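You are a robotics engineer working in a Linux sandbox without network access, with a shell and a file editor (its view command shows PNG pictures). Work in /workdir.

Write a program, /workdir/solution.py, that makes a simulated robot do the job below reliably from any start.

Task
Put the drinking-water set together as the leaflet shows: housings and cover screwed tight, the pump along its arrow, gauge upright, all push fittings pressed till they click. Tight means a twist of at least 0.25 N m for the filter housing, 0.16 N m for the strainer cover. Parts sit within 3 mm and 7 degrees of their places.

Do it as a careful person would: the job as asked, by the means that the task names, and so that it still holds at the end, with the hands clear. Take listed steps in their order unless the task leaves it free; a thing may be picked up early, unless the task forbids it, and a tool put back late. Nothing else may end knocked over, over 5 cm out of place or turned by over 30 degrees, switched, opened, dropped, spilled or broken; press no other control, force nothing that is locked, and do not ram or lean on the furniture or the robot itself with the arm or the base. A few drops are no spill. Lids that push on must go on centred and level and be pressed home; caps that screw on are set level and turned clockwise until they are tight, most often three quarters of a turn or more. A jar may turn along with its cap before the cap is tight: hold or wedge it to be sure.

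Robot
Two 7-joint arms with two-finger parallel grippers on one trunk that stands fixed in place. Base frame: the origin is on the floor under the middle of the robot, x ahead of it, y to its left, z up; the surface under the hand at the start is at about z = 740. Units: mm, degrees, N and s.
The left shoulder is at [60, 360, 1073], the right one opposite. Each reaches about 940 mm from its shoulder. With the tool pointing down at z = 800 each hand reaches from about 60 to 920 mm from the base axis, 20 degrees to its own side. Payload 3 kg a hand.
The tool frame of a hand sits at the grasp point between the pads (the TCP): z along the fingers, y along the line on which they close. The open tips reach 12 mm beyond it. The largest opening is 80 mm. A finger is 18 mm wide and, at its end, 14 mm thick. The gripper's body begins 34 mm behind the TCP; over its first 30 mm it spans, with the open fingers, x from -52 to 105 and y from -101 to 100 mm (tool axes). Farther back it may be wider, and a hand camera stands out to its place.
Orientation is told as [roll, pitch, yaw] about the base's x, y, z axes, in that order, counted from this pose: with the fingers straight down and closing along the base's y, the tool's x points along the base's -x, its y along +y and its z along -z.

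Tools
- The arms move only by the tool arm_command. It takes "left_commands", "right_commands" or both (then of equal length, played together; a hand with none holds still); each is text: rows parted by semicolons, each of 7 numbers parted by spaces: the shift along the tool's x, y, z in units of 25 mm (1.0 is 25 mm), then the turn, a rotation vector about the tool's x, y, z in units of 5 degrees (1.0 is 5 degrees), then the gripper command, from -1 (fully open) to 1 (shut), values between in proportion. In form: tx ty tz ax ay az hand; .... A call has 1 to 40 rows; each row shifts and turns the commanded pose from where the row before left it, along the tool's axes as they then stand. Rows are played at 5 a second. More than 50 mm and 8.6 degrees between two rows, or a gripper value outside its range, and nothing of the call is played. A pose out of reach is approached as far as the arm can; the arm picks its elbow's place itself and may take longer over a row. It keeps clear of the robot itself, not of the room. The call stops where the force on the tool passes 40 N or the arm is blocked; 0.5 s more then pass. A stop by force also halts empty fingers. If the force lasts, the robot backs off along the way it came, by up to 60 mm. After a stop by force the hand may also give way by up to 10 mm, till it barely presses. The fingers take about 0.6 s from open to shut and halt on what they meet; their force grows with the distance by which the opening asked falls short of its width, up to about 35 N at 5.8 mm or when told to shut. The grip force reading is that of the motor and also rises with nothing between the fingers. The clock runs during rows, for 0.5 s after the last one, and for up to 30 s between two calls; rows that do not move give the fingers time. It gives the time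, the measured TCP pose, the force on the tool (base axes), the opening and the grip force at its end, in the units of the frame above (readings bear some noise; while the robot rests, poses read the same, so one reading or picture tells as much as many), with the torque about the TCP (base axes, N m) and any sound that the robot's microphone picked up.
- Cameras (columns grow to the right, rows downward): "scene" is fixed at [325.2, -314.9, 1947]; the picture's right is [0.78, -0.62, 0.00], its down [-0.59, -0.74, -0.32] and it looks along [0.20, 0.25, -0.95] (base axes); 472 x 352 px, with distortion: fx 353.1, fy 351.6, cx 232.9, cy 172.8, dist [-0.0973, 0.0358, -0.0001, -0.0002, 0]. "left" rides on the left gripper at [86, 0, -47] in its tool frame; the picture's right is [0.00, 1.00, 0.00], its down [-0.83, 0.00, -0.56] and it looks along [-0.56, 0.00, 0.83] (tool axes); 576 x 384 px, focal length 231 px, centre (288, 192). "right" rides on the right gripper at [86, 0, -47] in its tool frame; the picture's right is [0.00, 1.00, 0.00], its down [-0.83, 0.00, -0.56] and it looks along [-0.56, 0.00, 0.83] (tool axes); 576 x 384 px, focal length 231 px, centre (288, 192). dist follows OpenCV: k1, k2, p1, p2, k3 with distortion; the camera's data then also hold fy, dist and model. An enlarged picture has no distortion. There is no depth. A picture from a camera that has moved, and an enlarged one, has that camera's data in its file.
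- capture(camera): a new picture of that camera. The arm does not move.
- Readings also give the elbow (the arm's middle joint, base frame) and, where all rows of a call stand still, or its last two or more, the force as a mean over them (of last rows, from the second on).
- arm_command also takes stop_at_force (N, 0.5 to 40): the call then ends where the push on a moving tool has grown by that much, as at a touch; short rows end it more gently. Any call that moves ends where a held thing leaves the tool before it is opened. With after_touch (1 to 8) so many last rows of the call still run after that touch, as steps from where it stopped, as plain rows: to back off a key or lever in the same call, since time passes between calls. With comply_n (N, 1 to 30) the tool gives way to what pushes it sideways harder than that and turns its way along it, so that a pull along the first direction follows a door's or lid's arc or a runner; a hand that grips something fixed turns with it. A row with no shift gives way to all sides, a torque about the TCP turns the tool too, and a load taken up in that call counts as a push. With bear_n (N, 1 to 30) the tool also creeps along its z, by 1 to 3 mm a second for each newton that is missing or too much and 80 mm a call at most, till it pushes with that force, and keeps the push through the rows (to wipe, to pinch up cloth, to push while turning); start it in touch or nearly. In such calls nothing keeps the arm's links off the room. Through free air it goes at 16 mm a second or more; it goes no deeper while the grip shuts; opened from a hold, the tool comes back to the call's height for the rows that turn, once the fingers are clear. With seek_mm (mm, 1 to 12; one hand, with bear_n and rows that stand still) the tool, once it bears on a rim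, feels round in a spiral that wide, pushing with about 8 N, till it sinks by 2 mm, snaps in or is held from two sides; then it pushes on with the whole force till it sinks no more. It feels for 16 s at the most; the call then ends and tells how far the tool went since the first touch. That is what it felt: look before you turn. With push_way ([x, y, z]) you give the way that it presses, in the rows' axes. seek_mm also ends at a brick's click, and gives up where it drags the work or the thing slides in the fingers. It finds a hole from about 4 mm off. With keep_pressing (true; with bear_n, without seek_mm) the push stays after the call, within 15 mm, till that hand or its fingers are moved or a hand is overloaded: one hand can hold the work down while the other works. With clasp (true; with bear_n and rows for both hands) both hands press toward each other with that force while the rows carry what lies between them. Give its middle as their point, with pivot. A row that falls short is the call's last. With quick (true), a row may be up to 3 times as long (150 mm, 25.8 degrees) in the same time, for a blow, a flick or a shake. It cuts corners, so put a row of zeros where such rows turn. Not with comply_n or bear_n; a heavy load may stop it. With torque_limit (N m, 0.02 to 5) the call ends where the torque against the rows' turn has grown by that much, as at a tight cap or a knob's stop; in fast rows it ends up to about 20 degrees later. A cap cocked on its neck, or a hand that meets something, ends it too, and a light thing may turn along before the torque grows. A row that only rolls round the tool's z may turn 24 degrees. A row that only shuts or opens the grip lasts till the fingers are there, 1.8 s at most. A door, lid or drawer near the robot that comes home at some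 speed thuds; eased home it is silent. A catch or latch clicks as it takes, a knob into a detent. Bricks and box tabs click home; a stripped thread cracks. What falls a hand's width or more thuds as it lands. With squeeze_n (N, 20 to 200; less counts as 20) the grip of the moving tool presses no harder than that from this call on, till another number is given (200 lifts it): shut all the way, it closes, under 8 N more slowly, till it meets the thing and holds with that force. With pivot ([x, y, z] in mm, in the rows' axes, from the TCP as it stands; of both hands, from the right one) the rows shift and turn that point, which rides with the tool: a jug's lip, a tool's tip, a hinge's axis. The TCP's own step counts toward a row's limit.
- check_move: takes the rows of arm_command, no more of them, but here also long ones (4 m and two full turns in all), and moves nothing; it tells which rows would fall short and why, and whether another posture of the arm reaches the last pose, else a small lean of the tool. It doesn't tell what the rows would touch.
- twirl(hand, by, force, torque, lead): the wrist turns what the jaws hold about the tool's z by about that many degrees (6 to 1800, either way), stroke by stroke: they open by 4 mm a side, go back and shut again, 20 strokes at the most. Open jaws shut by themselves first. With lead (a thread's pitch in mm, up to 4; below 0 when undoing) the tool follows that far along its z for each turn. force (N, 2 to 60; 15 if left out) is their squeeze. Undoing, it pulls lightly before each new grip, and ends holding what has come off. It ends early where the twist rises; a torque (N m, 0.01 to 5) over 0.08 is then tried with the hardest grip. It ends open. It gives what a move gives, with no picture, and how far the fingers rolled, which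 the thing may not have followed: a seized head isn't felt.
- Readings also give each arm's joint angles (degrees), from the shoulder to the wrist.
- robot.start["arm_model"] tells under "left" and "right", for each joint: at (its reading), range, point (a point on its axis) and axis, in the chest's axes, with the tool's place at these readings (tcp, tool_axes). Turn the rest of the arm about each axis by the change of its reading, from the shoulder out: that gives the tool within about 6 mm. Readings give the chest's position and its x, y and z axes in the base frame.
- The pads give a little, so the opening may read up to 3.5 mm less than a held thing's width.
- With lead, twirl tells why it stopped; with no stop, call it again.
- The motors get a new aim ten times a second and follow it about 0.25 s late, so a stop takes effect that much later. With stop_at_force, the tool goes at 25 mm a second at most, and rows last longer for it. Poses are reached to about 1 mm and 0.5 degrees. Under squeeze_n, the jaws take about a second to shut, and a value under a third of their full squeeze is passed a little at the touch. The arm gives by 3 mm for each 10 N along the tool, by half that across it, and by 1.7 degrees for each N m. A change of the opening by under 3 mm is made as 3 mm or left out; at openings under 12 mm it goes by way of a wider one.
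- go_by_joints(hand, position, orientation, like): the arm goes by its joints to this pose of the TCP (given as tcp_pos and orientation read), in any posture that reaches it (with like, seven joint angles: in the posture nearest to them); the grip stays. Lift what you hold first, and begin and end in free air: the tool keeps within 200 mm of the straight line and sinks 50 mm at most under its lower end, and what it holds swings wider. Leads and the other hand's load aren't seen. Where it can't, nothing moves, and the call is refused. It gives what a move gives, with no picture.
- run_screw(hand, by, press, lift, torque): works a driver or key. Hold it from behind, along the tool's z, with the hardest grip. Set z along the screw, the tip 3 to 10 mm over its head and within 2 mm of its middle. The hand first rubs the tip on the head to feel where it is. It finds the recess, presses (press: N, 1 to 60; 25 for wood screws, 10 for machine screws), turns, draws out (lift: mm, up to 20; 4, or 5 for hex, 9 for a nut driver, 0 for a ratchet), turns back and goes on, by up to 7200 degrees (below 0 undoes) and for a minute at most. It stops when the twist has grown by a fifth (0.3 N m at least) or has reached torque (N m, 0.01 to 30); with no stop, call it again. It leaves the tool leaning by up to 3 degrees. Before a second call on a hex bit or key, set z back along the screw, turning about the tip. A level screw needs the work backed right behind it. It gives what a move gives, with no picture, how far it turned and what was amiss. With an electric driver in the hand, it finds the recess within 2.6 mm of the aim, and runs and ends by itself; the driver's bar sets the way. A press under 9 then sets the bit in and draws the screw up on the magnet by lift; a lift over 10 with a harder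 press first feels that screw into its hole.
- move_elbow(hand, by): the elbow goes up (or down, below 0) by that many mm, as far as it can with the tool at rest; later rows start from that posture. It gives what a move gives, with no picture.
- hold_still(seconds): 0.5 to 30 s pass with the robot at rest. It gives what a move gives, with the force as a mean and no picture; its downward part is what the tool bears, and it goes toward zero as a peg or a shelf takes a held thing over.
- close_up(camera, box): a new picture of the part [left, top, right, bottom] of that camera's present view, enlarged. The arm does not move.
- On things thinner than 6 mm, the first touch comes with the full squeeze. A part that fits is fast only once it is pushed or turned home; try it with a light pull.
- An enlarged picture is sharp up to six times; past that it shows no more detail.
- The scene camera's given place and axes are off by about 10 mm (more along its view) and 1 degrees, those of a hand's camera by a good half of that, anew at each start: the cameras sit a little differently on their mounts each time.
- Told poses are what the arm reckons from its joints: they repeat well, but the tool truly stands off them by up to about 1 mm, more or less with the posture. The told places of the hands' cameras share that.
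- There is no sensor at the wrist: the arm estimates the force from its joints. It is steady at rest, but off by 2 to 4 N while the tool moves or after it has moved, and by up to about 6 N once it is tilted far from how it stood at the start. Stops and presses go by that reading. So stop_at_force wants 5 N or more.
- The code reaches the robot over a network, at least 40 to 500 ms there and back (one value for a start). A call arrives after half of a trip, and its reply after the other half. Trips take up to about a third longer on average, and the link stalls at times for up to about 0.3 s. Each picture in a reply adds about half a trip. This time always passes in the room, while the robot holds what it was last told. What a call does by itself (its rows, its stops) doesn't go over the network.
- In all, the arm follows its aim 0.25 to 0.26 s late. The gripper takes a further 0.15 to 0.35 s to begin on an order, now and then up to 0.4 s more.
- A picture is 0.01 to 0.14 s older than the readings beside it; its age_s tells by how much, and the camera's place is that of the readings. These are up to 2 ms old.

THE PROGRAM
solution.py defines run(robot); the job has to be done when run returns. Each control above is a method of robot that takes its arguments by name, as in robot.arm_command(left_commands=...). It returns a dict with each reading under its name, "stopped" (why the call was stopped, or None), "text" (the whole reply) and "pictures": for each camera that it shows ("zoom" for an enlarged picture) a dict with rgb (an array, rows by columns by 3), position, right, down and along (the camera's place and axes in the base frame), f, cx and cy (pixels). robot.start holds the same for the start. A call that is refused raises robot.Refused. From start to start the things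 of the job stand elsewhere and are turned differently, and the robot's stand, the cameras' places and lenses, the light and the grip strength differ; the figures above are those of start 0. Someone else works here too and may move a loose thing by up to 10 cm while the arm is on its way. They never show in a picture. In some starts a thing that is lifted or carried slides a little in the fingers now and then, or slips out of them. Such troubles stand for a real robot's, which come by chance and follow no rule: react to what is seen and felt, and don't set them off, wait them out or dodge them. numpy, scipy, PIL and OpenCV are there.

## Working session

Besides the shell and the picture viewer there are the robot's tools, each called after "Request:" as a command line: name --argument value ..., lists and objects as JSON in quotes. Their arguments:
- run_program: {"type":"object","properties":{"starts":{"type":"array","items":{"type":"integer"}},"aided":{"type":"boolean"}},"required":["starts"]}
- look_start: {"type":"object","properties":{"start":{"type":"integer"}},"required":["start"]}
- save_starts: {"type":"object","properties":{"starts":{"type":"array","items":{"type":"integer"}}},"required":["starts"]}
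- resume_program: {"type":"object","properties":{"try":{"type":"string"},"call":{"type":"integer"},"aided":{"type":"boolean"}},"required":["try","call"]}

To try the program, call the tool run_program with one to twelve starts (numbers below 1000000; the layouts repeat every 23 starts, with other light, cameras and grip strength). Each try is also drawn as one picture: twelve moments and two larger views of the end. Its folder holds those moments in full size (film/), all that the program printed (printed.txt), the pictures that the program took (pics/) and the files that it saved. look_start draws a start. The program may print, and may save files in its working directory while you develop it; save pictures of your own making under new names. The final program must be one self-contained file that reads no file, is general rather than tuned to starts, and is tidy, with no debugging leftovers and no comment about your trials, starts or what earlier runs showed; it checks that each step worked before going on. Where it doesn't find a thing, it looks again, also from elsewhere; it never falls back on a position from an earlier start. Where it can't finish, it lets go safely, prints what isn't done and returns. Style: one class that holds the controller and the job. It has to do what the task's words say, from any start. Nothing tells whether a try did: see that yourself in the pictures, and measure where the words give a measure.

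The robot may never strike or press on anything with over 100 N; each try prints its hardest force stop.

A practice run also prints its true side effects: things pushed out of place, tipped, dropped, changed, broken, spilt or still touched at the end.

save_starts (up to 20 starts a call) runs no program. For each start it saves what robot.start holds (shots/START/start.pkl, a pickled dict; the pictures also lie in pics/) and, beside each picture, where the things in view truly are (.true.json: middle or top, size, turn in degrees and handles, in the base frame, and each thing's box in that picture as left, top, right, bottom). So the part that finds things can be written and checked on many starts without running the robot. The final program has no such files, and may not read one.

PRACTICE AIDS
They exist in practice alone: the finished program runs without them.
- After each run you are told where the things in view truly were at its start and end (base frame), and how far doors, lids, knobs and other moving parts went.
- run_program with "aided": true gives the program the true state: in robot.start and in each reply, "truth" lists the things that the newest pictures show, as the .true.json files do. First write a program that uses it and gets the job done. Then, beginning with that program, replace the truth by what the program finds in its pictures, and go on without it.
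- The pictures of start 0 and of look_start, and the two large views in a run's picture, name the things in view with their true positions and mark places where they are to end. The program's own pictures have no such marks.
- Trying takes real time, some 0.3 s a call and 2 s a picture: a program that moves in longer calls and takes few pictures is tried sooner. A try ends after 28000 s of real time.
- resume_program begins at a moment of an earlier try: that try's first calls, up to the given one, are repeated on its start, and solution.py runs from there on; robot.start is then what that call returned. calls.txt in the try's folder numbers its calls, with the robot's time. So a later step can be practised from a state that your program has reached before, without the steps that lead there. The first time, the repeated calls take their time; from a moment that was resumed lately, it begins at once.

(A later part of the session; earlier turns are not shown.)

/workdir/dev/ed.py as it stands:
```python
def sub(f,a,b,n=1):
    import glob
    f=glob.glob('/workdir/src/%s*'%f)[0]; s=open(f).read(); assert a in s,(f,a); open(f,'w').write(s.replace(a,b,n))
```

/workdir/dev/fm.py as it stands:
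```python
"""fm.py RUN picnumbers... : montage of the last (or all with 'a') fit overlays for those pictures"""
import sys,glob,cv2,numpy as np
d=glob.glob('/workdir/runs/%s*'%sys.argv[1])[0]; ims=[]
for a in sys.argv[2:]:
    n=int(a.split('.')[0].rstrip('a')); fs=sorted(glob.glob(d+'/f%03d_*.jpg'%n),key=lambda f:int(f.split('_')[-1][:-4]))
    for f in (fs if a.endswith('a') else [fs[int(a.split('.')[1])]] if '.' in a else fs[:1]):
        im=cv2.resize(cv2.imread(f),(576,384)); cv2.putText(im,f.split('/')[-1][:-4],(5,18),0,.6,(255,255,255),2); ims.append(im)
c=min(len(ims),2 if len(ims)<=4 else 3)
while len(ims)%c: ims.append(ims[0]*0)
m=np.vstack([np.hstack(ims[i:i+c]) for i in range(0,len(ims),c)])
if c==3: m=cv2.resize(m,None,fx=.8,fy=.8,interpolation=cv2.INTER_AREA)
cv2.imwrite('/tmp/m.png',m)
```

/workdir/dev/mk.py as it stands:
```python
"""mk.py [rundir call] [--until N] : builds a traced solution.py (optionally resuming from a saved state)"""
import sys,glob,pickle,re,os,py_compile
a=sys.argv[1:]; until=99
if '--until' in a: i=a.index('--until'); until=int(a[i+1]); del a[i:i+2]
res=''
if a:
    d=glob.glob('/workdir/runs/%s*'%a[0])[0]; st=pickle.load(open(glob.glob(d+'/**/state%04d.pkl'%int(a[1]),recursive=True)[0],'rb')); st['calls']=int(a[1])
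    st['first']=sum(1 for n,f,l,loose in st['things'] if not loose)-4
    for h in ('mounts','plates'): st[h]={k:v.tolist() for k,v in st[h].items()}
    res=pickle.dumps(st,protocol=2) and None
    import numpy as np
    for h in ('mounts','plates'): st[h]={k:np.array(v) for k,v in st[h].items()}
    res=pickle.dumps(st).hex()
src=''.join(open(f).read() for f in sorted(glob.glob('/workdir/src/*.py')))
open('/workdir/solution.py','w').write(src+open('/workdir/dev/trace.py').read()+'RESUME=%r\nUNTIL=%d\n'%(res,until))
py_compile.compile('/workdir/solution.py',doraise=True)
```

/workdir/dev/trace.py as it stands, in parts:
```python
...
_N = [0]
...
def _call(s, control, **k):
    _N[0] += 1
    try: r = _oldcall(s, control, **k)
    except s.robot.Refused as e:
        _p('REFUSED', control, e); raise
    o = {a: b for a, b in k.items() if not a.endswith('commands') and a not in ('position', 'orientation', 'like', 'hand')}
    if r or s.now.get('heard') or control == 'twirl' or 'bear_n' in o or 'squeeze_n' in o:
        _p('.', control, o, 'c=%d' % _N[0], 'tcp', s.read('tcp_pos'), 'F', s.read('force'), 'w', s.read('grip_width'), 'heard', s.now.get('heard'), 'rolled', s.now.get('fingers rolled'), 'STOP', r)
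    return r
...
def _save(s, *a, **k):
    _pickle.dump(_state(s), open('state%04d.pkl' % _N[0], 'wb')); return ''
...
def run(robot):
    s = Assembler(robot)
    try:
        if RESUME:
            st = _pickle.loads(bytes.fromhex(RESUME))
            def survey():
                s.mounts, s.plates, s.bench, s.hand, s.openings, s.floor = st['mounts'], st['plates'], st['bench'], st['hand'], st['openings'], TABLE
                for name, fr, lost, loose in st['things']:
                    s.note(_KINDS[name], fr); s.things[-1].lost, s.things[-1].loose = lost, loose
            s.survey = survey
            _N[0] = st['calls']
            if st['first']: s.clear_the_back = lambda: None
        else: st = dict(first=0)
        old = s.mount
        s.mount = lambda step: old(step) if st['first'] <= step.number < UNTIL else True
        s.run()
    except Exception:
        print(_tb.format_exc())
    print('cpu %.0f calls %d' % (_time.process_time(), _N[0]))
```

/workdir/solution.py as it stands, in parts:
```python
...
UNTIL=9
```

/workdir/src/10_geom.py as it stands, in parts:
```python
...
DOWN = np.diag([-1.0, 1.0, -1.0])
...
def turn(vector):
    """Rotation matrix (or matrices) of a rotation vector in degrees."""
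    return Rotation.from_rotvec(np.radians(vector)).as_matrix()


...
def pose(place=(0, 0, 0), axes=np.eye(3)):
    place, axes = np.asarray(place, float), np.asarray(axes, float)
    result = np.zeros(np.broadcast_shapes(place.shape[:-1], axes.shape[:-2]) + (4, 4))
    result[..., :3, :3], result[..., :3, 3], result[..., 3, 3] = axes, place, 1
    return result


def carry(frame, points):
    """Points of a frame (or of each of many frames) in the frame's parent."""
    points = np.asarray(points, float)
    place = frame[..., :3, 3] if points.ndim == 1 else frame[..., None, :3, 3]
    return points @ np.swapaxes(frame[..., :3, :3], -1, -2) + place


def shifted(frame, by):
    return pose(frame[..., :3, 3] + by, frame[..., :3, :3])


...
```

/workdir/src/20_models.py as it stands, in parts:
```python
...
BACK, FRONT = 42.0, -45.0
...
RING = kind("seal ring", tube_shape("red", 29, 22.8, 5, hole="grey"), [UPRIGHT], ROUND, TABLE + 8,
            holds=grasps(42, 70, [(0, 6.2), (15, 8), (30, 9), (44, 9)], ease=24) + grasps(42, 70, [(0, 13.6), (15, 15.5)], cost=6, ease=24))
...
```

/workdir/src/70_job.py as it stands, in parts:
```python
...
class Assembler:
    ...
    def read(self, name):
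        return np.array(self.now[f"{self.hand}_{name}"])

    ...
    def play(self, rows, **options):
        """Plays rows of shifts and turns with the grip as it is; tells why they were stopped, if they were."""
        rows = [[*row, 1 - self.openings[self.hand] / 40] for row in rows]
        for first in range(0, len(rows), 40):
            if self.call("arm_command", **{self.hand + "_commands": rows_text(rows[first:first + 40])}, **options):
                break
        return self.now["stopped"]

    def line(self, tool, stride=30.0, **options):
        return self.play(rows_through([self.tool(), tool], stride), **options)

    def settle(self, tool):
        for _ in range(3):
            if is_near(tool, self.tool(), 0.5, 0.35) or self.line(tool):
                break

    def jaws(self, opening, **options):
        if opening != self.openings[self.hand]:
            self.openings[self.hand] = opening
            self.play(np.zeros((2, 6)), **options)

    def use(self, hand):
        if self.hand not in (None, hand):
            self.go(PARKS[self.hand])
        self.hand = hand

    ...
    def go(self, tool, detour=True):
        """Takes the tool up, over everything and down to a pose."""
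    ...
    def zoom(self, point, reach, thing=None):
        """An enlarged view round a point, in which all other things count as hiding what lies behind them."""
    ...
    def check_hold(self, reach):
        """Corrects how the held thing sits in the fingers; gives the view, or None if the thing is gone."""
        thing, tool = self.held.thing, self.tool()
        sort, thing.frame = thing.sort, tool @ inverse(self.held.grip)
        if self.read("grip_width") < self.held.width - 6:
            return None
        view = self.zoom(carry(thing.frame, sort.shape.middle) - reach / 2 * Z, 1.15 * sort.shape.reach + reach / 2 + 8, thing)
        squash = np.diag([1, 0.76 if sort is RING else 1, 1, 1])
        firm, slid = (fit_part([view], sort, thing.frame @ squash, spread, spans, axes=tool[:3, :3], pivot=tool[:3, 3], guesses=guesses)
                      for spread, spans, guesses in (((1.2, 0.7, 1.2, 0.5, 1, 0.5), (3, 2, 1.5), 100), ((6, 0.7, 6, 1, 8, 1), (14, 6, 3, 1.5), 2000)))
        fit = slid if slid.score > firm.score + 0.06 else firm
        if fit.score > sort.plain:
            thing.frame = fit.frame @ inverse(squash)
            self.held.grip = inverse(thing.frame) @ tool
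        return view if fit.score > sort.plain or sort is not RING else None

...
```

View /tmp/m.png

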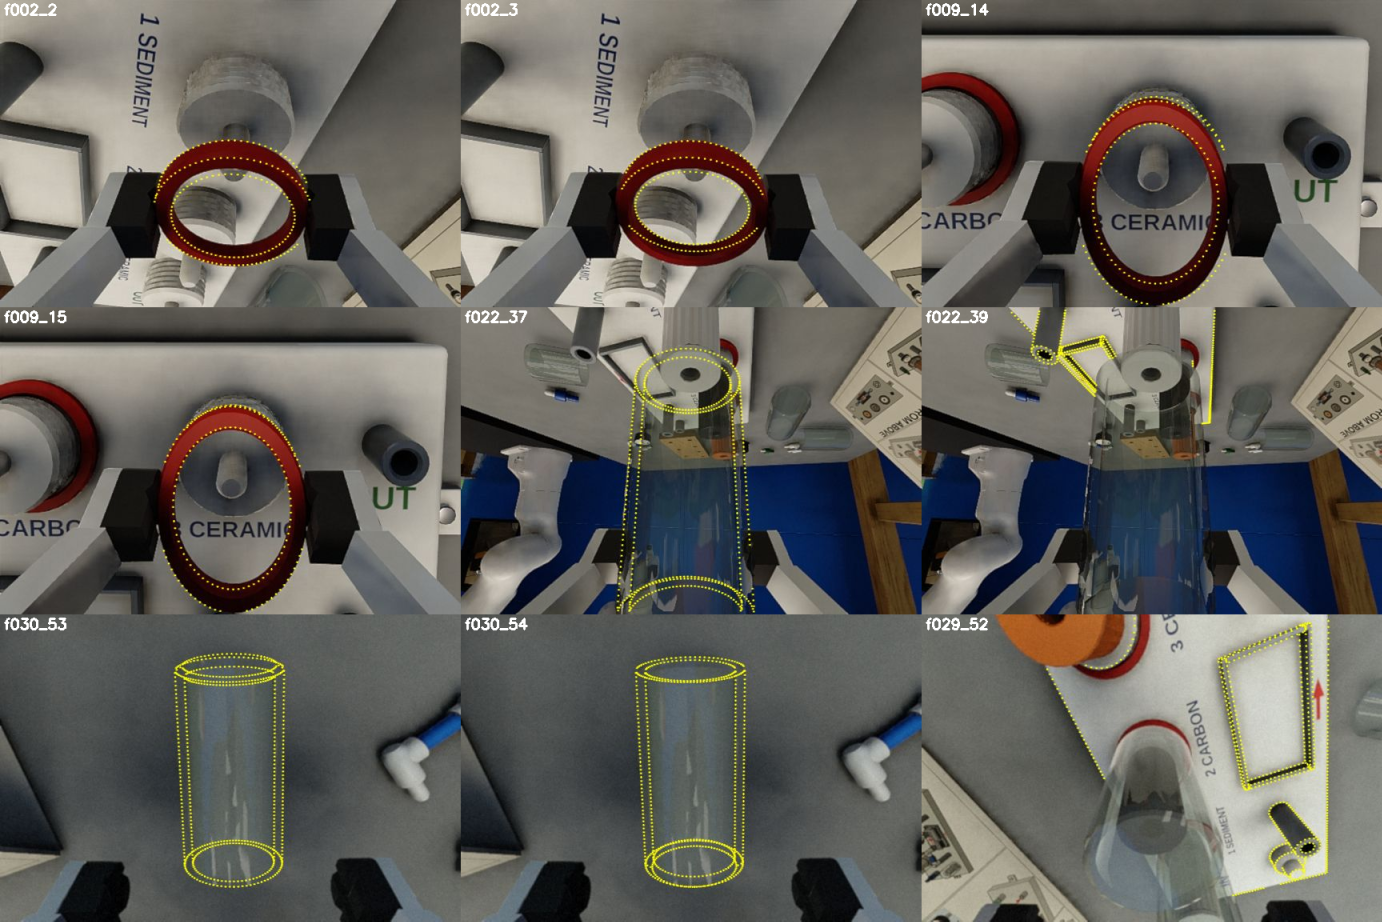

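```bash
cd /workdir && python3 - <<'EOF'
import sys; sys.path.insert(0,'dev')
from ed import sub
sub('70','0.76 if sort is RING else 1','self.held.width / (2 * sort.solids[0].half[0]) if sort is RING else 1')
s=open('dev/trace.py').read()
s=s.replace("s.mount = lambda step: old(step) if st['first'] <= step.number < UNTIL else True","s.mount = lambda step: old(step) if st['first'] <= step.number < UNTIL else step.number == UNTIL and _save(s) or True")
s=s.replace("'STOP', r)","'STOP', r and r.split(': ')[-1][:48])")
open('dev/trace.py','w').write(s)
EOF
head -3 runs/029_start0/calls.txt; tail -2 runs/029_start0/calls.txt; ls runs/029_start0/*.pkl; python3 dev/mk.py 029 331
```

```text
1 2.1 s go_by_joints
2 4.5 s go_by_joints
3 4.7 s capture
410 752.0 s arm_command
411 755.0 s go_by_joints
runs/029_start0/state0032.pkl
runs/029_start0/state0057.pkl
runs/029_start0/state0087.pkl
runs/029_start0/state0112.pkl
runs/029_start0/state0135.pkl
runs/029_start0/state0159.pkl
runs/029_start0/state0182.pkl
runs/029_start0/state0247.pkl
runs/029_start0/state0331.pkl
```

Request:
resume_program --try "029_start0" --call 331

```text
start 0: the program ran to its end; ended at 1423 s after 488 calls; force stops 0; side effects: none; picture: runs/030_start0/film.png
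truly, at the start (base frame, mm): seal ring middle [522.0, 329.0, 750.0], turned -96.0 degrees; white cartridge middle [604.0, 225.0, 775.0], turned -85.0 degrees; seal ring middle [612.0, 319.0, 750.0], turned -96.0 degrees; black cartridge middle [384.0, 249.0, 775.0], turned -12.0 degrees; seal ring middle [701.0, 309.0, 750.0], turned -96.0 degrees; orange cartridge middle [819.0, 322.0, 775.0], turned -74.0 degrees; strainer mesh middle [583.0, 463.0, 757.0], turned 6.0 degrees; filter housing middle [918.0, -346.0, 768.0], turned 166.0 degrees; filter housing middle [815.0, -208.0, 768.0], turned -89.0 degrees; filter housing middle [466.0, 149.0, 768.0], turned 35.0 degrees; strainer cover middle [528.0, -16.0, 760.0], turned -29.0 degrees; water pump middle [715.0, -421.0, 765.0], turned -146.0 degrees; link pipe middle [449.0, -337.0, 748.0], turned -78.0 degrees; blue hose tail middle [456.0, -80.0, 749.0], turned 45.0 degrees; link pipe middle [890.0, -476.0, 748.0], turned 110.0 degrees; green hose tail middle [817.0, -488.0, 749.0], turned 60.0 degrees
truly, at the end (base frame, mm): seal ring middle [711.0, -50.0, 766.0], turned 133.0 degrees; white cartridge middle [713.0, 38.0, 819.0], turned -103.0 degrees; seal ring middle [711.0, -138.0, 766.0], turned -107.0 degrees; black cartridge middle [713.0, -50.0, 819.0], turned -140.0 degrees; seal ring middle [712.0, 39.0, 766.0], turned -161.0 degrees; orange cartridge middle [712.0, -139.0, 819.0], turned -160.0 degrees; strainer mesh middle [625.0, 88.0, 795.0], turned -39.0 degrees; filter housing middle [712.0, -138.0, 821.0], turned -67.0 degrees; filter housing middle [712.0, -50.0, 821.0], turned -69.0 degrees; filter housing middle [712.0, 38.0, 821.0], turned 73.0 degrees; strainer cover middle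 [625.0, 87.0, 792.0], turned 90.0 degrees; water pump middle [625.0, -50.0, 789.0], turned -89.0 degrees; link pipe middle [625.0, 5.0, 820.0], turned 90.0 degrees; blue hose tail middle [712.0, 102.0, 794.0], turned -15.0 degrees; link pipe middle [625.0, -106.0, 820.0], turned 90.0 degrees; green hose tail middle [712.0, -202.0, 794.0], turned -166.0 degrees
-0.2  0.  -0.   0. ]
    . arm_command {'stop_at_force': 6} c=778 tcp [ 711.6 -202.8  830.7] F [-0.5 -0.2  0.4] w 0.0 heard None rolled None STOP the force on the tool changed by as much as was 
    . arm_command {'bear_n': 14, 'push_way': [0.001745328365898309, 0.0034906460986589448, 0.9999923845803573]} c=779 tcp [ 712.4 -202.5  830.5] F [-2.6 -0.6 13.7] w 0.0 heard None rolled None STOP None
    . arm_command {'bear_n': 22, 'push_way': [0.0017453283658983092, -0.0017453257076118665, 0.9999969538288954]} c=780 tcp [ 712.  -202.7  829.3] F [-7.6 -3.1 22.5] w 0.0 heard snap rolled None STOP None
  < press True
< mount True
green hose tail: in place
> mount t=1366 c=781 16 gauge
  > bring t=1366 c=781 gauge right 0>0 mode 144 cost 0.8 last True from [ 516.8 -239.2  740.5] ax[ -0.  -0. 100.] yaw141 to [ 625.  -189.9  774.1] ax[  0.  -0. 100.] yaw-0
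      fit pic37  score 0.71 n324 [-1.8 -0.1  1.4 -0.  -0.  -4.2]
      fit pic37  score 0.72 n324 [ 0.1  0.   0.2 -0.  -0.  -2. ]
      . arm_command {'squeeze_n': 200} c=793 tcp [ 514.7 -239.6  775.3] F [ 0.6  1.4 -0.2] w 36.9 heard None rolled None STOP None
    < take True [ 515.1 -239.2  742. ] ax[ -0.   0. 100.] yaw136 w 36.9
    fit pic38  score 0.57 n265 [-0.4 -0.2 -0.2  0.  -0.5  0. ]
    fit pic38  score 0.57 n267 [-0.5 -0.2 -0.2 -0.  -0.4  0.1]
    fit pic38 plate score 0.54 n228 [-0.3 -0.1  0.4  0.   0.   0.1]
      . arm_command {'stop_at_force': 7} c=802 tcp [ 625.2 -189.5  806.4] F [0.5 2.  1. ] w 36.9 heard None rolled None STOP the force on the tool changed by as much as was 
    < lower True off [ 0.6  0.4 -1.2] F [0.5 2.  1. ]
      fit pic39  score 0.77 n324 [ 0.7  0.7  1.8  0.1 -0.  -0.6]
      fit pic39  score 0.76 n324 [-0.  -0.   0.  -0.  -0.  -0.8]
    < is_seated True [0.4 0.6 3.3]
  < bring True
  > press t=1404 c=806 
    fit pic40 plate score 0.46 n378 [-0.3 -0.4  0.2  0.  -0.   0. ]
    . arm_command {'stop_at_force': 6} c=814 tcp [ 625.1 -190.3  823.5] F [-0.5  0.3  1. ] w 0.0 heard None rolled None STOP the force on the tool changed by as much as was 
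    . arm_command {'bear_n': 14, 'push_way': [-0.0, -0.0, 1.0]} c=815 tcp [ 626.  -190.2  823.4] F [-4.5 -0.1 14.7] w 0.0 heard None rolled None STOP None
    . arm_command {'bear_n': 22, 'push_way': [0.0017453283658983088, 0.0017453257076118663, 0.9999969538288952]} c=816 tcp [ 625.5 -190.5  822.6] F [-7.5 -0.9 22.7] w 0.0 heard snap rolled None STOP None
  < press True
< mount True
gauge: in place
the set is together
cpu 16 calls 819
```

```bash
cd /workdir/runs/030_start0 && sed -n '/mount.* 9 strainer/,/16 gauge/p' printed.txt | cut -c1-215 | grep -v "twirl {'by.*STOP None" | sed "s/'push_way.*]}//; s/heard None rolled None//; s/arm_command//"
```

```text
> mount t=757 c=417 9 strainer mesh
  > bring t=757 c=417 strainer mesh left 0>0 mode 0 cost 1.0 last True from [582.9 463.  740.1] ax[ -0.  -0. 100.] yaw0 to [625.3  87.1 779.2] ax[  0.  -0. 100.] yaw-75
      fit pic6  score 0.57 n117 [ 0.4 -0.2 -0.4 -0.1 -0.1 -0. ]
      .  {'squeeze_n': 20} c=429 tcp [583.4 462.6 766.3] F [ 0.1 -0.5 -0.5] w 21.9  STOP None
    < take True [583.3 462.8 739.7] ax[ -0.   0. 100.] yaw-0 w 21.9
    fit pic7  score 0.47 n75 [-0.2 -0.  -0.4 -0.1 -0.2 -0. ]
    fit pic7  score 0.49 n75 [ 1.7  0.1 -0.5  0.1 -5.6  0. ]
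    fit pic7 plate score 0.59 n134 [-0.  -0.4  0.2 -0.  -0.  -0. ]
    < lower True off [ 0.5  0.1 -0.7] F [-1.1  1.4  4.4]
      fit pic8  score 0.64 n117 [ 0.5  0.7 -1.  -0.  -0.3 -0. ]
    < is_seated True [ 0.5  0.3 -0.7]
  < bring True
< mount True
strainer mesh: in place
> mount t=791 c=442 10 strainer cover
  > bring t=791 c=442 strainer cover left 48h>42l mode 4 cost 3.4 last True from [553.  -29.5 760. ] ax[-87.  49.   0.] yaw151 to [625.3  87.1 774.2] ax[  0.  -0. 100.] yaw-90
      fit pic9  score 0.50 n351 [-0.3 -0.  -0.   0.   0.   0.2]
      fit pic9  score 0.32 n346 [ 0.3 -0.4 -0.5  0.1  0.2 -0.1]
      .  {'squeeze_n': 200} c=456 tcp [517.1  -8.9 760.4] F [ 0.6 -1.3 -1.8] w 39.0  STOP None
    < take True [552.7 -29.4 760. ] ax[-88.  48.   0.] yaw151 w 39.0
    fit pic10  score 0.55 n308 [-1.3 -0.2  0.9 -0.   0.9  0.1]
    fit pic10  score 0.56 n307 [-1.4 -0.2  1.   0.1  1.4  0.1]
    fit pic10 plate score 0.58 n204 [ 0.1 -0.4 -0.2 -0.  -0.  -0. ]
      .  {'stop_at_force': 7} c=469 tcp [625.   87.6 814.9] F [-2.9 -1.9  0.4] w 39.0  STOP the force on the tool changed by as much as was 
    < lower True off [-0.7 -1.   0.8] F [-2.9 -1.9  0.4]
    < is_seated True [ 0.1 -0.4  8.8]
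  < bring True
  > screw t=832 c=472 
    fit pic11 plate score 0.55 n890 [-0.9  0.7  1.   0.   0.   0. ]
    . twirl {'by': 100.0, 'force': 30, 'torque': 0.35, 'lead': 3.0} c=529 tcp [625.1  87.  812.4] F [ 0.   0.7 -0.4] w 59.4 heard None rolled 73.0 STOP the twist at the wrist rose to the torque asked 
  < screw True
< mount True
strainer cover: in place
> mount t=995 c=530 11 pump
  > bring t=995 c=530 pump right 15h>15h mode 29 cost 2.2 last True from [ 715.4 -421.2  739.2] ax[ -0.   0. 100.] yaw-57 to [625.2 -49.9 766.1] ax[  0.  -0. 100.] yaw-0
      fit pic12  score 0.42 n568 [-0.8  0.4  0.2  0.   0.1  0.3]
      fit pic12  score 0.33 n570 [-0.8  0.5  0.2  0.1  0.   0.1]
      .  {'squeeze_n': 200} c=543 tcp [ 714.4 -420.5  788.1] F [-1.7  0.8  7.2] w 73.6  STOP None
    < take True [ 714.5 -420.8  739.4] ax[  0.   0. 100.] yaw-56 w 73.6
    fit pic13  score 0.33 n530 [-1.8  0.1 -0.5  1.1 -0.4 -1.3]
    fit pic13  score 0.22 n518 [-0.2 -0.  -4.3  1.  13.7 -1. ]
    fit pic13 plate score 0.60 n306 [-0.8  0.   0.4 -0.   0.   0. ]
      .  {'stop_at_force': 7} c=552 tcp [626.2 -50.  814. ] F [-1.2  1.1 -1.2] w 73.6  STOP the force on the tool changed by as much as was 
    < lower True off [ 0.1 -0.2 -1.3] F [-1.2  1.1 -1.2]
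      fit pic14  score 0.48 n546 [ 0.3 -0.2 -1.4 -0.1 -0.7  0.9]
      fit pic14  score 0.38 n540 [ 0.3 -0.  -1.4  0.4 -1.   0.6]
    < is_seated True [-0.2 -0.2 -1. ]
  < bring True
< mount True
pump: in place
> mount t=1030 c=556 12 link pipe
  > bring t=1030 c=556 link pipe left 50h>40l mode 2 cost 5.4 last True from [ 468.8 -333.   748.4] ax[-98. -22.  -0.] yaw40 to [625.2   5.6 805.2] ax[  0.  -0. 100.] yaw-0
      fit pic15  score 0.65 n349 [-0.3 -0.1 -0.  -0.1  0.  -0.1]
      .  {'squeeze_n': 200} c=570 tcp [ 441.6 -339.1  757. ] F [-1.5  1.8 -3. ] w 69.8  STOP None
    < take True [ 468.5 -333.1  748.3] ax[-98. -22.   0.] yaw-78 w 69.8
    fit pic16  score 0.59 n304 [-0.3  0.4 -0.4 -0.1 -0.2  0.2]
    fit pic16  score 0.59 n307 [-0.2  0.5 -0.3 -0.1 -0.8  0.2]
    fit pic16 plate score 0.65 n275 [-0.4 -0.2  0.9 -0.   0.   0. ]
    < lower True off [-0.1  0.2 -2.8] F [-0.5  2.6  0.3]
      fit pic17  score 0.62 n247 [ 0.2 -0.  -0.7  0.2 -0.3 -0.1]
    < is_seated True [-0.1 -0.1  1.3]
  < bring True
  > press t=1073 c=584 
    fit pic18 plate score 0.72 n282 [ 0.2 -0.7 -0.3  0.   0.  -0. ]
    .  {'stop_at_force': 6} c=594 tcp [625.6 -23.1 852.6] F [-0.7  0.5  0.8] w 0.0  STOP the force on the tool changed by as much as was 
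    .  {'bear_n': 14,  c=595 tcp [625.9 -23.5 852.3] F [-2.   1.4 13.6] w 0.0  STOP None
    .  {'bear_n': 22,  c=596 tcp [626.2 -23.7 852.3] F [-5.6  3.9 22.8] w 0.0  STOP None
    .  {'bear_n': 30,  c=597 tcp [626.4 -23.8 851.9] F [-6.   4.2 29.5] w 0.0  STOP None
    fit pic19 plate score 0.63 n339 [-0.3 -0.9  0.2  0.   0.   0. ]
    .  {'stop_at_force': 6} c=606 tcp [625.9  32.6 852.6] F [0.1 1.2 1.8] w 0.0  STOP the force on the tool changed by as much as was 
    .  {'bear_n': 14,  c=607 tcp [625.9  32.6 851.2] F [-4.   6.1 14.7] w 0.0 heard snap rolled None STOP None
  < press True
< mount True
link pipe: in place
> mount t=1108 c=608 13 link pipe
  > bring t=1108 c=608 link pipe right 40h>40h mode 39 cost 12.5 last False from [ 872.9 -482.9  748.6] ax[94. 34. -0.] yaw-177 to [400.   59.5 748. ] ax[  -0. -100.    0.] yaw-90
      fit pic20  score 0.56 n324 [-2.3  0.6  0.5 -0.1  0.  -0.1]
      .  {'squeeze_n': 200} c=619 tcp [ 892.4 -474.5  757.4] F [-1.3  0.7  0.1] w 69.8  STOP None
    < take True [ 870.6 -482.3  749.1] ax[94. 34. -0.] yaw-132 w 69.8
    REFUSED go_by_joints it found no way there; nothing moved
    fit pic21  score 0.56 n289 [-0.3  0.2  0.2  0.1 -0.5 -0.1]
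    fit pic21  score 0.56 n289 [-0.4  0.1  0.3  0.1 -0.8 -0.1]
      .  {'stop_at_force': 7} c=629 tcp [400.6  37.4 757.6] F [0.6 0.2 3. ] w 69.8  STOP the force on the tool changed by as much as was 
    < lower True off [0.4 1.2 0.9] F [0.6 0.2 3. ]
  < bring False
  > bring t=1145 c=632 link pipe left 50h>40l mode 2 cost 3.4 last True from [400.   59.5 748. ] ax[  -0. -100.    0.] yaw-90 to [ 625.1 -105.4  805.1] ax[  0.  -0. 100.] yaw-0
      fit pic22  score 0.67 n355 [ 1.4 -0.1  0.3 -0.  -0.  -0.1]
      .  {'squeeze_n': 200} c=644 tcp [401.3  31.  757.5] F [2.5 2.4 0.2] w 69.6  STOP None
    < take True [401.5  59.4 748.2] ax[  -0. -100.    0.] yaw-75 w 69.6
    fit pic23  score 0.59 n305 [ 0.3 -0.   0.1 -0.  -0.2  0.1]
    fit pic23  score 0.58 n322 [ 0.3 -0.   0.3  0.  -1.3  0.2]
    fit pic23 plate score 0.60 n340 [-1.3 -0.1  0.7 -0.  -0.   0.1]
    < lower True off [ 0.   0.  -3.2] F [-0.9 -0.2  2.5]
      fit pic24  score 0.66 n249 [ 0.4  0.3 -0.2 -0.  -0.4  0.3]
    < is_seated True [-0.7  0.2  1.4]
  < bring True
  > press t=1179 c=657 
    fit pic25 plate score 0.71 n200 [-0.3 -0.2 -0.3  0.  -0.  -0. ]
    .  {'stop_at_force': 6} c=665 tcp [ 626.1 -134.3  852.7] F [-0.9  1.2  2.6] w 0.0  STOP the force on the tool changed by as much as was 
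    .  {'bear_n': 14,  c=666 tcp [ 626.2 -135.2  851.6] F [-2.4 -0.7 13.1] w 0.0  STOP None
    .  {'bear_n': 22,  c=667 tcp [ 626.3 -135.2  851.6] F [-4.4  1.  22. ] w 0.0  STOP None
    .  {'bear_n': 30,  c=668 tcp [ 626.4 -135.3  851.6] F [-7.3  4.  30.3] w 0.0  STOP None
    fit pic26 plate score 0.61 n245 [-0.2 -0.8 -0.4 -0.  -0.   0. ]
    .  {'stop_at_force': 6} c=677 tcp [626.  -79.3 852.6] F [ 1.5 -0.2  1.3] w 0.0  STOP the force on the tool changed by as much as was 
    .  {'bear_n': 14,  c=678 tcp [626.5 -79.2 852.2] F [-1.3  2.1 14.6] w 0.0  STOP None
    .  {'bear_n': 22,  c=679 tcp [626.9 -79.4 852.1] F [-3.6  4.3 21.8] w 0.0  STOP None
    .  {'bear_n': 30,  c=680 tcp [626.6 -79.1 851.1] F [-5.6  8.9 29.7] w 0.0 heard snap, snap rolled None STOP None
  < press True
< mount True
link pipe: in place
> mount t=1218 c=681 14 blue hose tail
  > bring t=1218 c=681 blue hose tail left 42h>48l mode 4 cost 2.2 last True from [440.6 -62.6 749. ] ax[ 70. -71.  -0.] yaw134 to [712.3 102.  774.2] ax[  0.  -0. 100.] yaw-105
      fit pic27  score 0.64 n334 [-0.5 -0.3  0.2 -0.1 -0.1  0.3]
      .  {'squeeze_n': 200} c=695 tcp [457.5 -80.4 757.6] F [1.  1.9 2.3] w 16.6  STOP None
    < take True [440.  -63.  749.1] ax[ 70. -71.   0.] yaw-45 w 16.6
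    fit pic28  score 0.54 n276 [ 0.4  0.1 -0.3  0.1 -0.4 -0.1]
    fit pic28  score 0.53 n276 [ 0.5  0.1 -0.3  0.1 -0.8 -0.2]
    fit pic28 plate score 0.66 n232 [ 0.1  0.4  0.9 -0.  -0.  -0. ]
    < lower True off [ 0.1  0.4 -2.8] F [0.5 0.2 0.4]
      fit pic29  score 0.64 n257 [-0.2 -0.8  0.6 -0.4 -0.2  0. ]
    < is_seated True [-0.1 -0.6  2.5]
  < bring True
  > press t=1251 c=706 
    fit pic30 plate score 0.88 n16 [-0.  -0.8 -0.2 -0.  -0.   0. ]
    .  {'stop_at_force': 6} c=715 tcp [712.8 101.3 830.5] F [0.  0.3 1.1] w 0.0  STOP the force on the tool changed by as much as was 
    .  {'bear_n': 14,  c=716 tcp [714.  101.  830.4] F [-1.8  2.2 13.6] w 0.0  STOP None
    .  {'bear_n': 22,  c=717 tcp [713.7 100.9 829.5] F [-6.7  3.9 22.1] w 0.0 heard snap rolled None STOP None
  < press True
< mount True
blue hose tail: in place
> mount t=1272 c=718 15 green hose tail
  > bring t=1272 c=718 green hose tail right 0>0 mode 38 cost 8.3 last False from [ 797.3 -475.9  749.2] ax[ 87. -50.  -0.] yaw157 to [398.2 -60.4 749. ] ax[50. 87.  0.] yaw60
      fit pic31  score 0.48 n346 [-0.3 -0.   0.8 -0.1 -0.1 -0. ]
      .  {'squeeze_n': 200} c=732 tcp [ 815.6 -486.2  755.4] F [0.3 0.2 0.2] w 16.8  STOP None
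    < take True [ 797.  -475.9  749.9] ax[ 87. -50.   0.] yaw-31 w 16.8
    fit pic32  score 0.47 n203 [-0.4 -0.  -0.6  0.   0.1  0. ]
    fit pic32  score 0.48 n202 [-0.3 -0.  -0.7  0.   0.2  0.1]
      .  {'stop_at_force': 7} c=741 tcp [409.6 -42.  755.1] F [0.5 0.8 0.9] w 16.8  STOP the force on the tool changed by as much as was 
    < lower True off [1.  0.3 1.3] F [0.5 0.8 0.9]
  < bring False
  > bring t=1312 c=744 green hose tail right 50h>40l mode 26 cost 1.8 last True from [398.2 -60.4 749. ] ax[50. 87.  0.] yaw60 to [ 712. -202.  774.] ax[  0.  -0. 100.] yaw105
      fit pic33  score 0.53 n319 [ 0.9  0.5 -0.1  0.1 -0.1  0.2]
      .  {'squeeze_n': 200} c=756 tcp [411.1 -39.2 756.7] F [0.1 1.5 1.5] w 16.3  STOP None
    < take True [399.2 -59.9 748.9] ax[50. 87.  0.] yaw60 w 16.3
    fit pic34  score 0.45 n273 [ 0.8  0.4  0.3  0.2 -0.6 -0.2]
    fit pic34  score 0.46 n270 [ 0.8  0.4  0.3  0.2 -1.2 -0.3]
    fit pic34 plate score 0.51 n333 [-0.8 -0.2  0.9  0.   0.   0. ]
    < lower True off [ 0.1  0.3 -2.9] F [-0.9 -0.6  1.4]
      fit pic35  score 0.49 n298 [ 0.6  0.6  0.2  0.4 -0.3 -0.1]
    < is_seated True [-0.   0.6  2.1]
  < bring True
  > press t=1345 c=769 
    fit pic36 plate score 0.66 n44 [-0.2 -0.4 -0.2  0.  -0.   0. ]
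    .  {'stop_at_force': 6} c=778 tcp [ 711.6 -202.8  830.7] F [-0.5 -0.2  0.4] w 0.0  STOP the force on the tool changed by as much as was 
    .  {'bear_n': 14,  c=779 tcp [ 712.4 -202.5  830.5] F [-2.6 -0.6 13.7] w 0.0  STOP None
    .  {'bear_n': 22,  c=780 tcp [ 712.  -202.7  829.3] F [-7.6 -3.1 22.5] w 0.0 heard snap rolled None STOP None
  < press True
< mount True
green hose tail: in place
> mount t=1366 c=781 16 gauge
```

View /workdir/runs/030_start0/film.png

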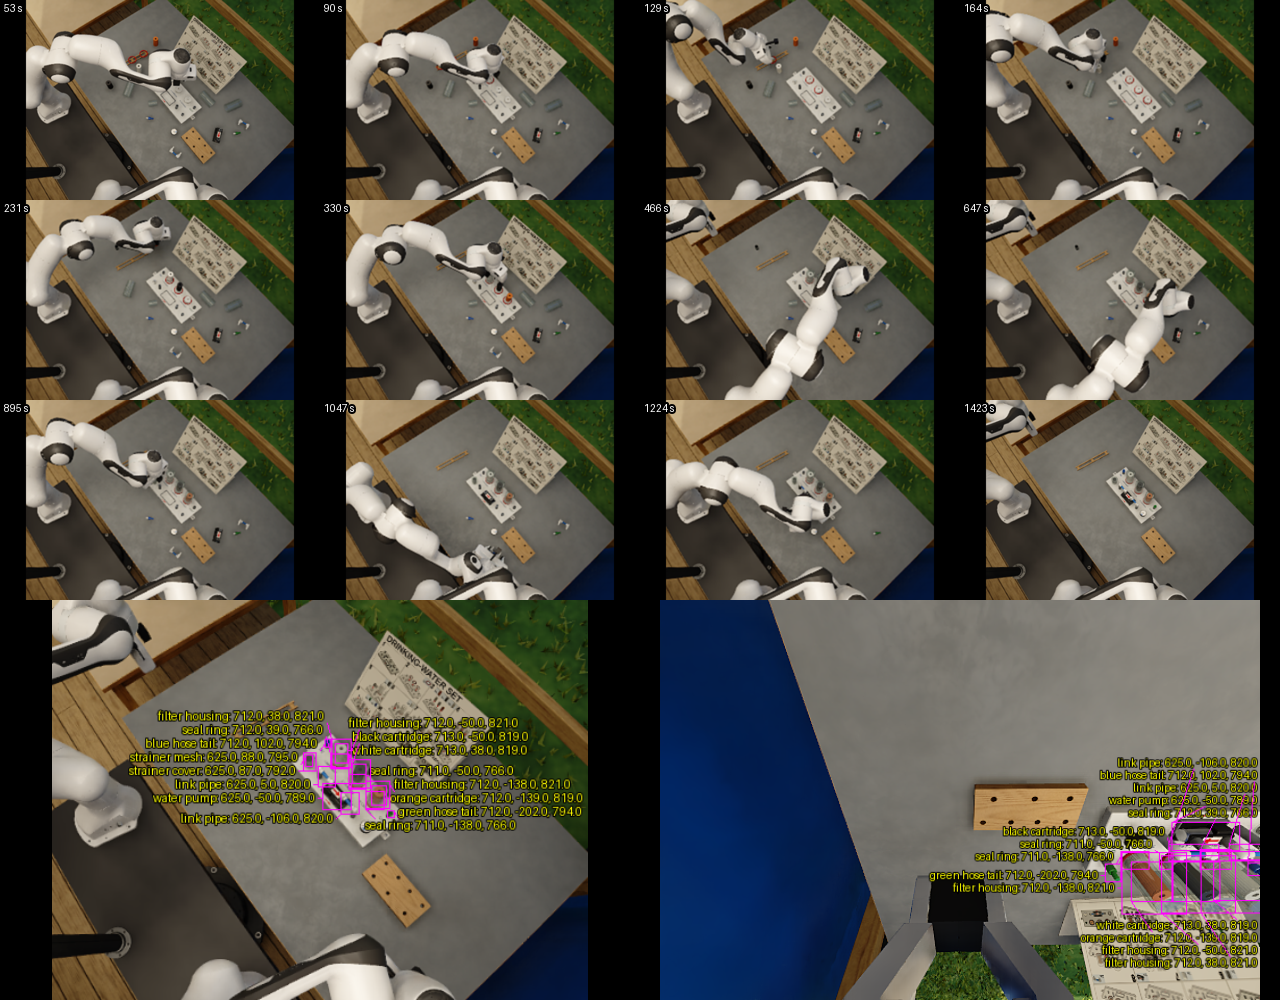

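```bash
cd /workdir
for r in 025 026 027; do echo == $r; cut -c1-200 runs/${r}_*/printed.txt | tail -32; done; ls runs/00[1-4]*/ runs/00[1-4]*/pics | head -80
```

```text
== 025
right_ft_torque: [-0.07, 0.15, -0.12]
right_grip_width: 0.0
right_finger_force: 22.8
right_joint angles: [-26.4, 43.3, 51.6, 111.3, -45.8, 48.5, 50.0]
right_elbow: [316.1, -415.0, 1267.9]
right joints allow a turn about the tool's z of: [130.0, -270.0]
chest position: [-0.9, -0.1, 1073.1]
chest axes: [[1.0, 0.0, 0.0007], [0.0, 1.0, 0.0], [-0.0007, 0.0, 1.0]]
stops so far: 1, the hardest at 45 N
go R 2.2s [ 21.  28.   6. 109.  -4.  43.  29.] [-21.  43.  53. 106. -43.  53.  53.] 0.4 0.3 
touch t844 [625.0, -78.3, 852.1] [-0.1, 0.1, -0.2] F [-0.6, 1.1, 2.0] T [-0.1, -0.02, 0.04] w 0.0 22.8 j7 53.9 stopped in row 7 (right hand): the force on the tool changed by as much as was asked; the
    link pipe [625.0, -106.0, 820.0] yaw 90.0 tilt 1 [71.0, 16.0, 39.0] [800.0, 840.0]
bear 8 t846 [625.1, -78.4, 851.9] [0.0, 0.0, -0.2] F [-2.8, -0.2, 8.8] T [-0.13, 0.0, 0.03] w 0.0 23.1 j7 53.9  
    link pipe [625.0, -106.0, 820.0] yaw 90.0 tilt 0 [71.0, 16.0, 39.0] [800.0, 839.0]
bear 14 t848 [625.2, -78.3, 851.7] [0.0, 0.0, -0.3] F [-4.7, -2.0, 15.1] T [-0.1, 0.02, -0.02] w 0.0 22.1 j7 53.9  
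    link pipe [625.0, -106.0, 820.0] yaw 90.0 tilt 0 [71.0, 16.0, 39.0] [800.0, 839.0]
bear 20 t851 [625.3, -78.1, 851.7] [-0.1, 0.0, -0.3] F [-6.1, -3.2, 19.8] T [-0.13, 0.07, -0.04] w 0.0 22.6 j7 54.0  
    link pipe [625.0, -106.0, 820.0] yaw 90.0 tilt 0 [71.0, 16.0, 39.0] [800.0, 839.0]
bear 26 t854 [625.3, -77.9, 851.6] [-0.1, -0.1, -0.3] F [-8.2, -4.5, 26.4] T [-0.16, 0.09, -0.02] w 0.0 22.2 j7 54.0  
    link pipe [625.0, -106.0, 820.0] yaw 90.0 tilt 0 [71.0, 16.0, 39.0] [800.0, 839.0]
bear 30 t856 [625.4, -77.9, 851.6] [-0.1, -0.1, -0.3] F [-9.7, -6.0, 30.9] T [-0.15, 0.13, -0.03] w 0.0 22.7 j7 54.0  
    link pipe [625.0, -106.0, 820.0] yaw 90.0 tilt 0 [71.0, 16.0, 39.0] [800.0, 839.0]
t_ft_torque: [-0.15, 0.13, -0.03]
right_grip_width: 0.0
right_finger_force: 22.7
right_joint angles: [-18.3, 45.4, 49.7, 106.0, -44.9, 50.6, 54.0]
right_elbow: [329.1, -382.0, 1257.1]
right joints allow a turn about the tool's z of: [120.0, -270.0]
chest position: [-0.8, -0.1, 1072.9]
chest axes: [[1.0, 0.0, 0.0008], [0.0, 1.0, 0.0001], [-0.0008, -0.0001, 1.0]]
stops so far: 1, the hardest at 45 N
go R 3.3s [ 78.  31. -41. 136.  40. -12.   4.] [ -11.   21.   35.  128. -103.   24.  114.] 1.0 0.3 
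== 026
Traceback (most recent call last):
  File "solution.py", line 872, in run
    k=TAILS[1]; f=locate(s,h,k,(817,-488,749)); s.grip(h,40)
                  ~~~~~~^^^^^^^^^^^^^^^^^^^^^^
  File "solution.py", line 837, in locate
    if move: s.go(h,looking(near,bearing,slant,dist))
             ~~~~^^^^^^^^^^^^^^^^^^^^^^^^^^^^^^^^^^^^
  File "solution.py", line 795, in go
    if not np.isfinite(p.strain[0]): raise Exception('UNREACHABLE %s'%t[:3,3])
                                     ^^^^^^^^^^^^^^^^^^^^^^^^^^^^^^^^^^^^^^^^^
Exception: UNREACHABLE [ 837.44 -488.    901.36]
== 027
go R 3.8s [ -5.  39.  -7.  91.   9.  40. -16.] [-44.  48.  42.  89. -39.  47.  10.] 0.5 0.1 
located green hose tail [ 817.65 -487.14  749.14] z [ 0.87 -0.5   0.  ] x [ 0. -0. -1.] [np.float64(0.48)]
    green hose tail [817.0, -488.0, 749.0] yaw 60.0 tilt 90 [18.0, 18.0, 47.0] [740.0, 758.0]
Traceback (most recent call last):
  File "solution.py", line 873, in run
    t=link_grasp(f,25,45); s.go(h,shifted(t,40*Z),joints=True); f=refit(s,h,k,f,(3,3,.3,.2,.2,3)); t=link_grasp(f,25,45)
                           ~~~~^^^^^^^^^^^^^^^^^^^^^^^^^^^^^^^
  File "solution.py", line 795, in go
    if not np.isfinite(p.strain[0]): raise Exception('UNREACHABLE %s'%t[:3,3])
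                                     ^^^^^^^^^^^^^^^^^^^^^^^^^^^^^^^^^^^^^^^^^
Exception: UNREACHABLE [ 818.95 -487.89  797.  ]
runs/003_start1/:
pics

runs/003_start1/pics:
000_left.json
000_left.png
000_right.json
000_right.png
000_scene.json
000_scene.png

runs/004_start0/:
calls.txt
film
film.png
pics
printed.txt
solution.py

runs/004_start0/pics:
000_left.json
000_left.png
000_right.json
000_right.png
000_scene.json
000_scene.png
004_right.json
004_right.png
005_zoom.json
005_zoom.png
006_zoom.json
006_zoom.png
007_zoom.json
007_zoom.png
009_right.json
009_right.png
010_scene.json
010_scene.png
011_zoom.json
011_zoom.png
```

```bash
cd /workdir && grep -n -E "^(touch|bear)|snap" runs/025_*/printed.txt | cut -c1-170; python3 - <<'EOF'
import glob,cv2,numpy as np
fs=sorted(glob.glob('runs/00[4-6]*/pics/*zoom.png')); print(len(fs))
ims=[]
for f in fs[:48]:
    im=cv2.resize(cv2.imread(f),(192,128)); cv2.putText(im,f.split('/')[1][:3]+'/'+f.split('/')[-1][:3],(2,14),0,.5,(0,0,255),1); ims.append(im)
while len(ims)%8: ims.append(ims[0]*0)
cv2.imwrite('/tmp/m.png',np.vstack([np.hstack(ims[i:i+8]) for i in range(0,len(ims),8)]))
EOF
```

```text
4:touch t823 [624.8, -132.3, 852.9] [0.0, 0.1, 0.3] F [-0.8, 1.2, 1.4] T [0.03, -0.06, -0.13] w 0.0 22.4 j7 50.2 stopped in row 7 (right hand): the force on the tool chan
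6:bear 8 t825 [624.9, -132.4, 852.6] [0.1, 0.0, 0.3] F [-3.0, -0.2, 8.1] T [0.03, -0.02, -0.12] w 0.0 22.5 j7 50.1  
8:bear 14 t828 [626.0, -133.2, 851.4] [0.1, -0.1, 0.3] F [-3.1, -2.2, 14.4] T [-0.06, 0.03, -0.14] w 0.0 22.2 j7 50.1  {'heard': 'snap'}
10:bear 20 t830 [626.0, -133.1, 851.3] [0.1, -0.2, 0.3] F [-2.6, -1.4, 18.5] T [-0.07, 0.07, -0.15] w 0.0 22.3 j7 50.1  
12:bear 26 t833 [626.1, -133.1, 851.3] [0.1, -0.2, 0.3] F [-5.1, -3.1, 27.2] T [-0.09, 0.11, -0.13] w 0.0 22.9 j7 50.1  
14:bear 30 t835 [626.1, -133.1, 851.3] [0.1, -0.2, 0.4] F [-5.7, -3.6, 29.6] T [-0.07, 0.15, -0.12] w 0.0 22.8 j7 50.0  
27:touch t844 [625.0, -78.3, 852.1] [-0.1, 0.1, -0.2] F [-0.6, 1.1, 2.0] T [-0.1, -0.02, 0.04] w 0.0 22.8 j7 53.9 stopped in row 7 (right hand): the force on the tool cha
29:bear 8 t846 [625.1, -78.4, 851.9] [0.0, 0.0, -0.2] F [-2.8, -0.2, 8.8] T [-0.13, 0.0, 0.03] w 0.0 23.1 j7 53.9  
31:bear 14 t848 [625.2, -78.3, 851.7] [0.0, 0.0, -0.3] F [-4.7, -2.0, 15.1] T [-0.1, 0.02, -0.02] w 0.0 22.1 j7 53.9  
33:bear 20 t851 [625.3, -78.1, 851.7] [-0.1, 0.0, -0.3] F [-6.1, -3.2, 19.8] T [-0.13, 0.07, -0.04] w 0.0 22.6 j7 54.0  
35:bear 26 t854 [625.3, -77.9, 851.6] [-0.1, -0.1, -0.3] F [-8.2, -4.5, 26.4] T [-0.16, 0.09, -0.02] w 0.0 22.2 j7 54.0  
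37:bear 30 t856 [625.4, -77.9, 851.6] [-0.1, -0.1, -0.3] F [-9.7, -6.0, 30.9] T [-0.15, 0.13, -0.03] w 0.0 22.7 j7 54.0  
46
```

View /tmp/m.png

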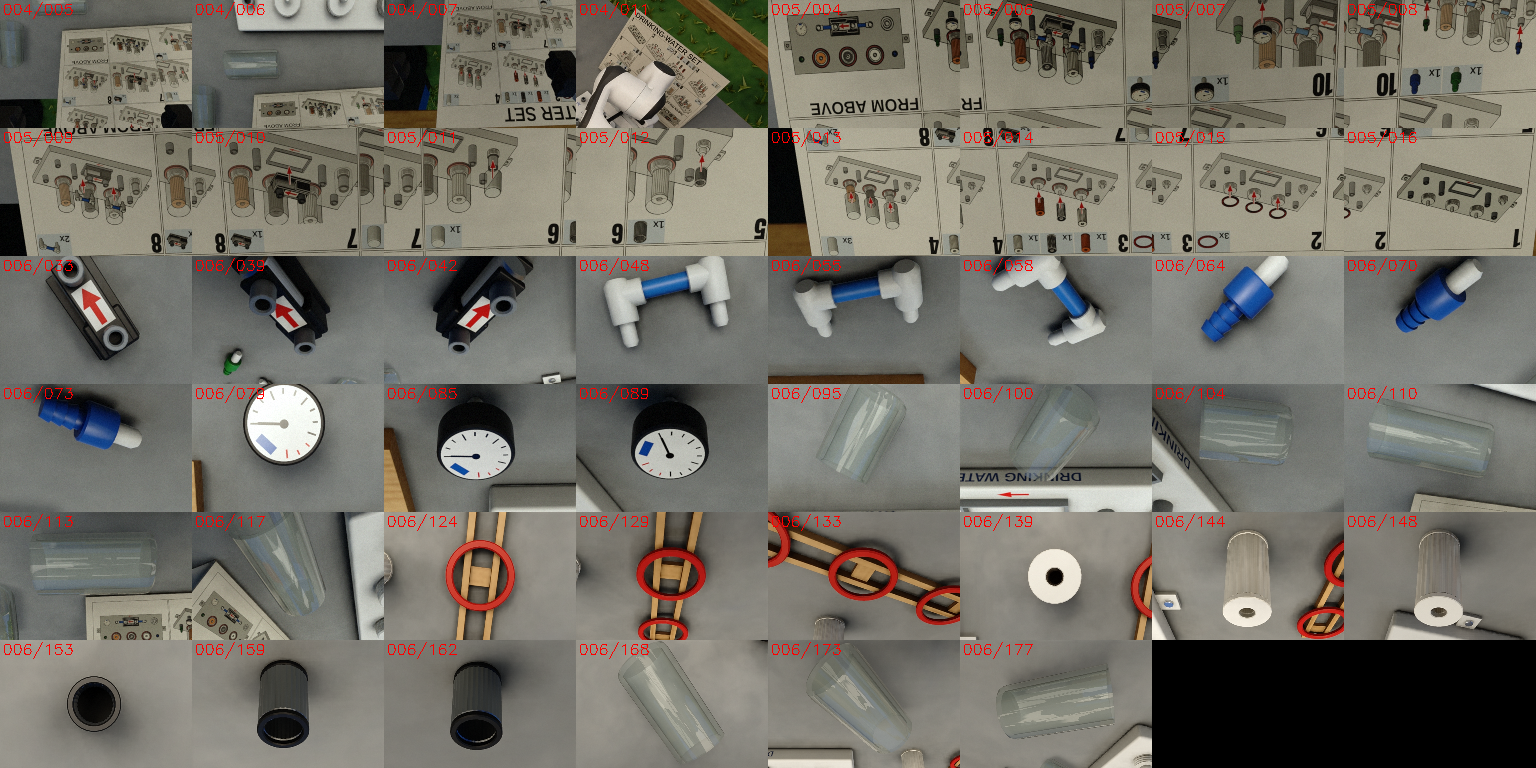

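```bash
cd /workdir && python3 - <<'EOF'
s=open('dev/trace.py').read()
s=s.replace("        s.run()\n","        if 'experiment' in globals(): s.survey(); experiment(s)\n        else: s.run()\n")
open('dev/trace.py','w').write(s)
s=open('dev/mk.py').read()
s=s.replace("res=''\n","res=''; exp=''\nif '--exp' in a: i=a.index('--exp'); exp=open(a[i+1]).read(); del a[i:i+2]\n",1).replace("%(res,until))","%(res,until)+exp)")
open('dev/mk.py','w').write(s)
EOF
cat > /tmp/x1.py <<'EOF'
def tr(s,name):
    t=s.robot.capture(camera=s.hand).get('truth'); _N[0]+=1
    for x in (t or []):
        if name in str(x.get('name')): print('   TRUTH',{k:v for k,v in x.items() if k not in('box',)})
def push_at(s,top,yaw,name,forces=(8,14,22,30)):
    tool=pose(top+12.3*Z,turn(yaw*Z)@DOWN); s.jaws(0.0)
    s.go(shifted(tool,30*Z)); s.settle(shifted(tool,15*Z)); tr(s,name); s.line(shifted(tool,-4*Z),2,stop_at_force=6)
    for f in forces: s.play(np.zeros((8,6)),bear_n=f)
    s.line(shifted(s.tool(),25*Z),10); tr(s,name)
def experiment(s):
    P=s.plates['right']; s.use('right')
    push_at(s,carry(P,(FRONT,0,37)),90,'pump')
    push_at(s,carry(P,(FRONT,28,51)),90,'pump')
    push_at(s,carry(P,(FRONT,-28,51)),90,'pump')
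EOF
python3 dev/mk.py 030 556 --exp /tmp/x1.py
```

```text
(no output)
```

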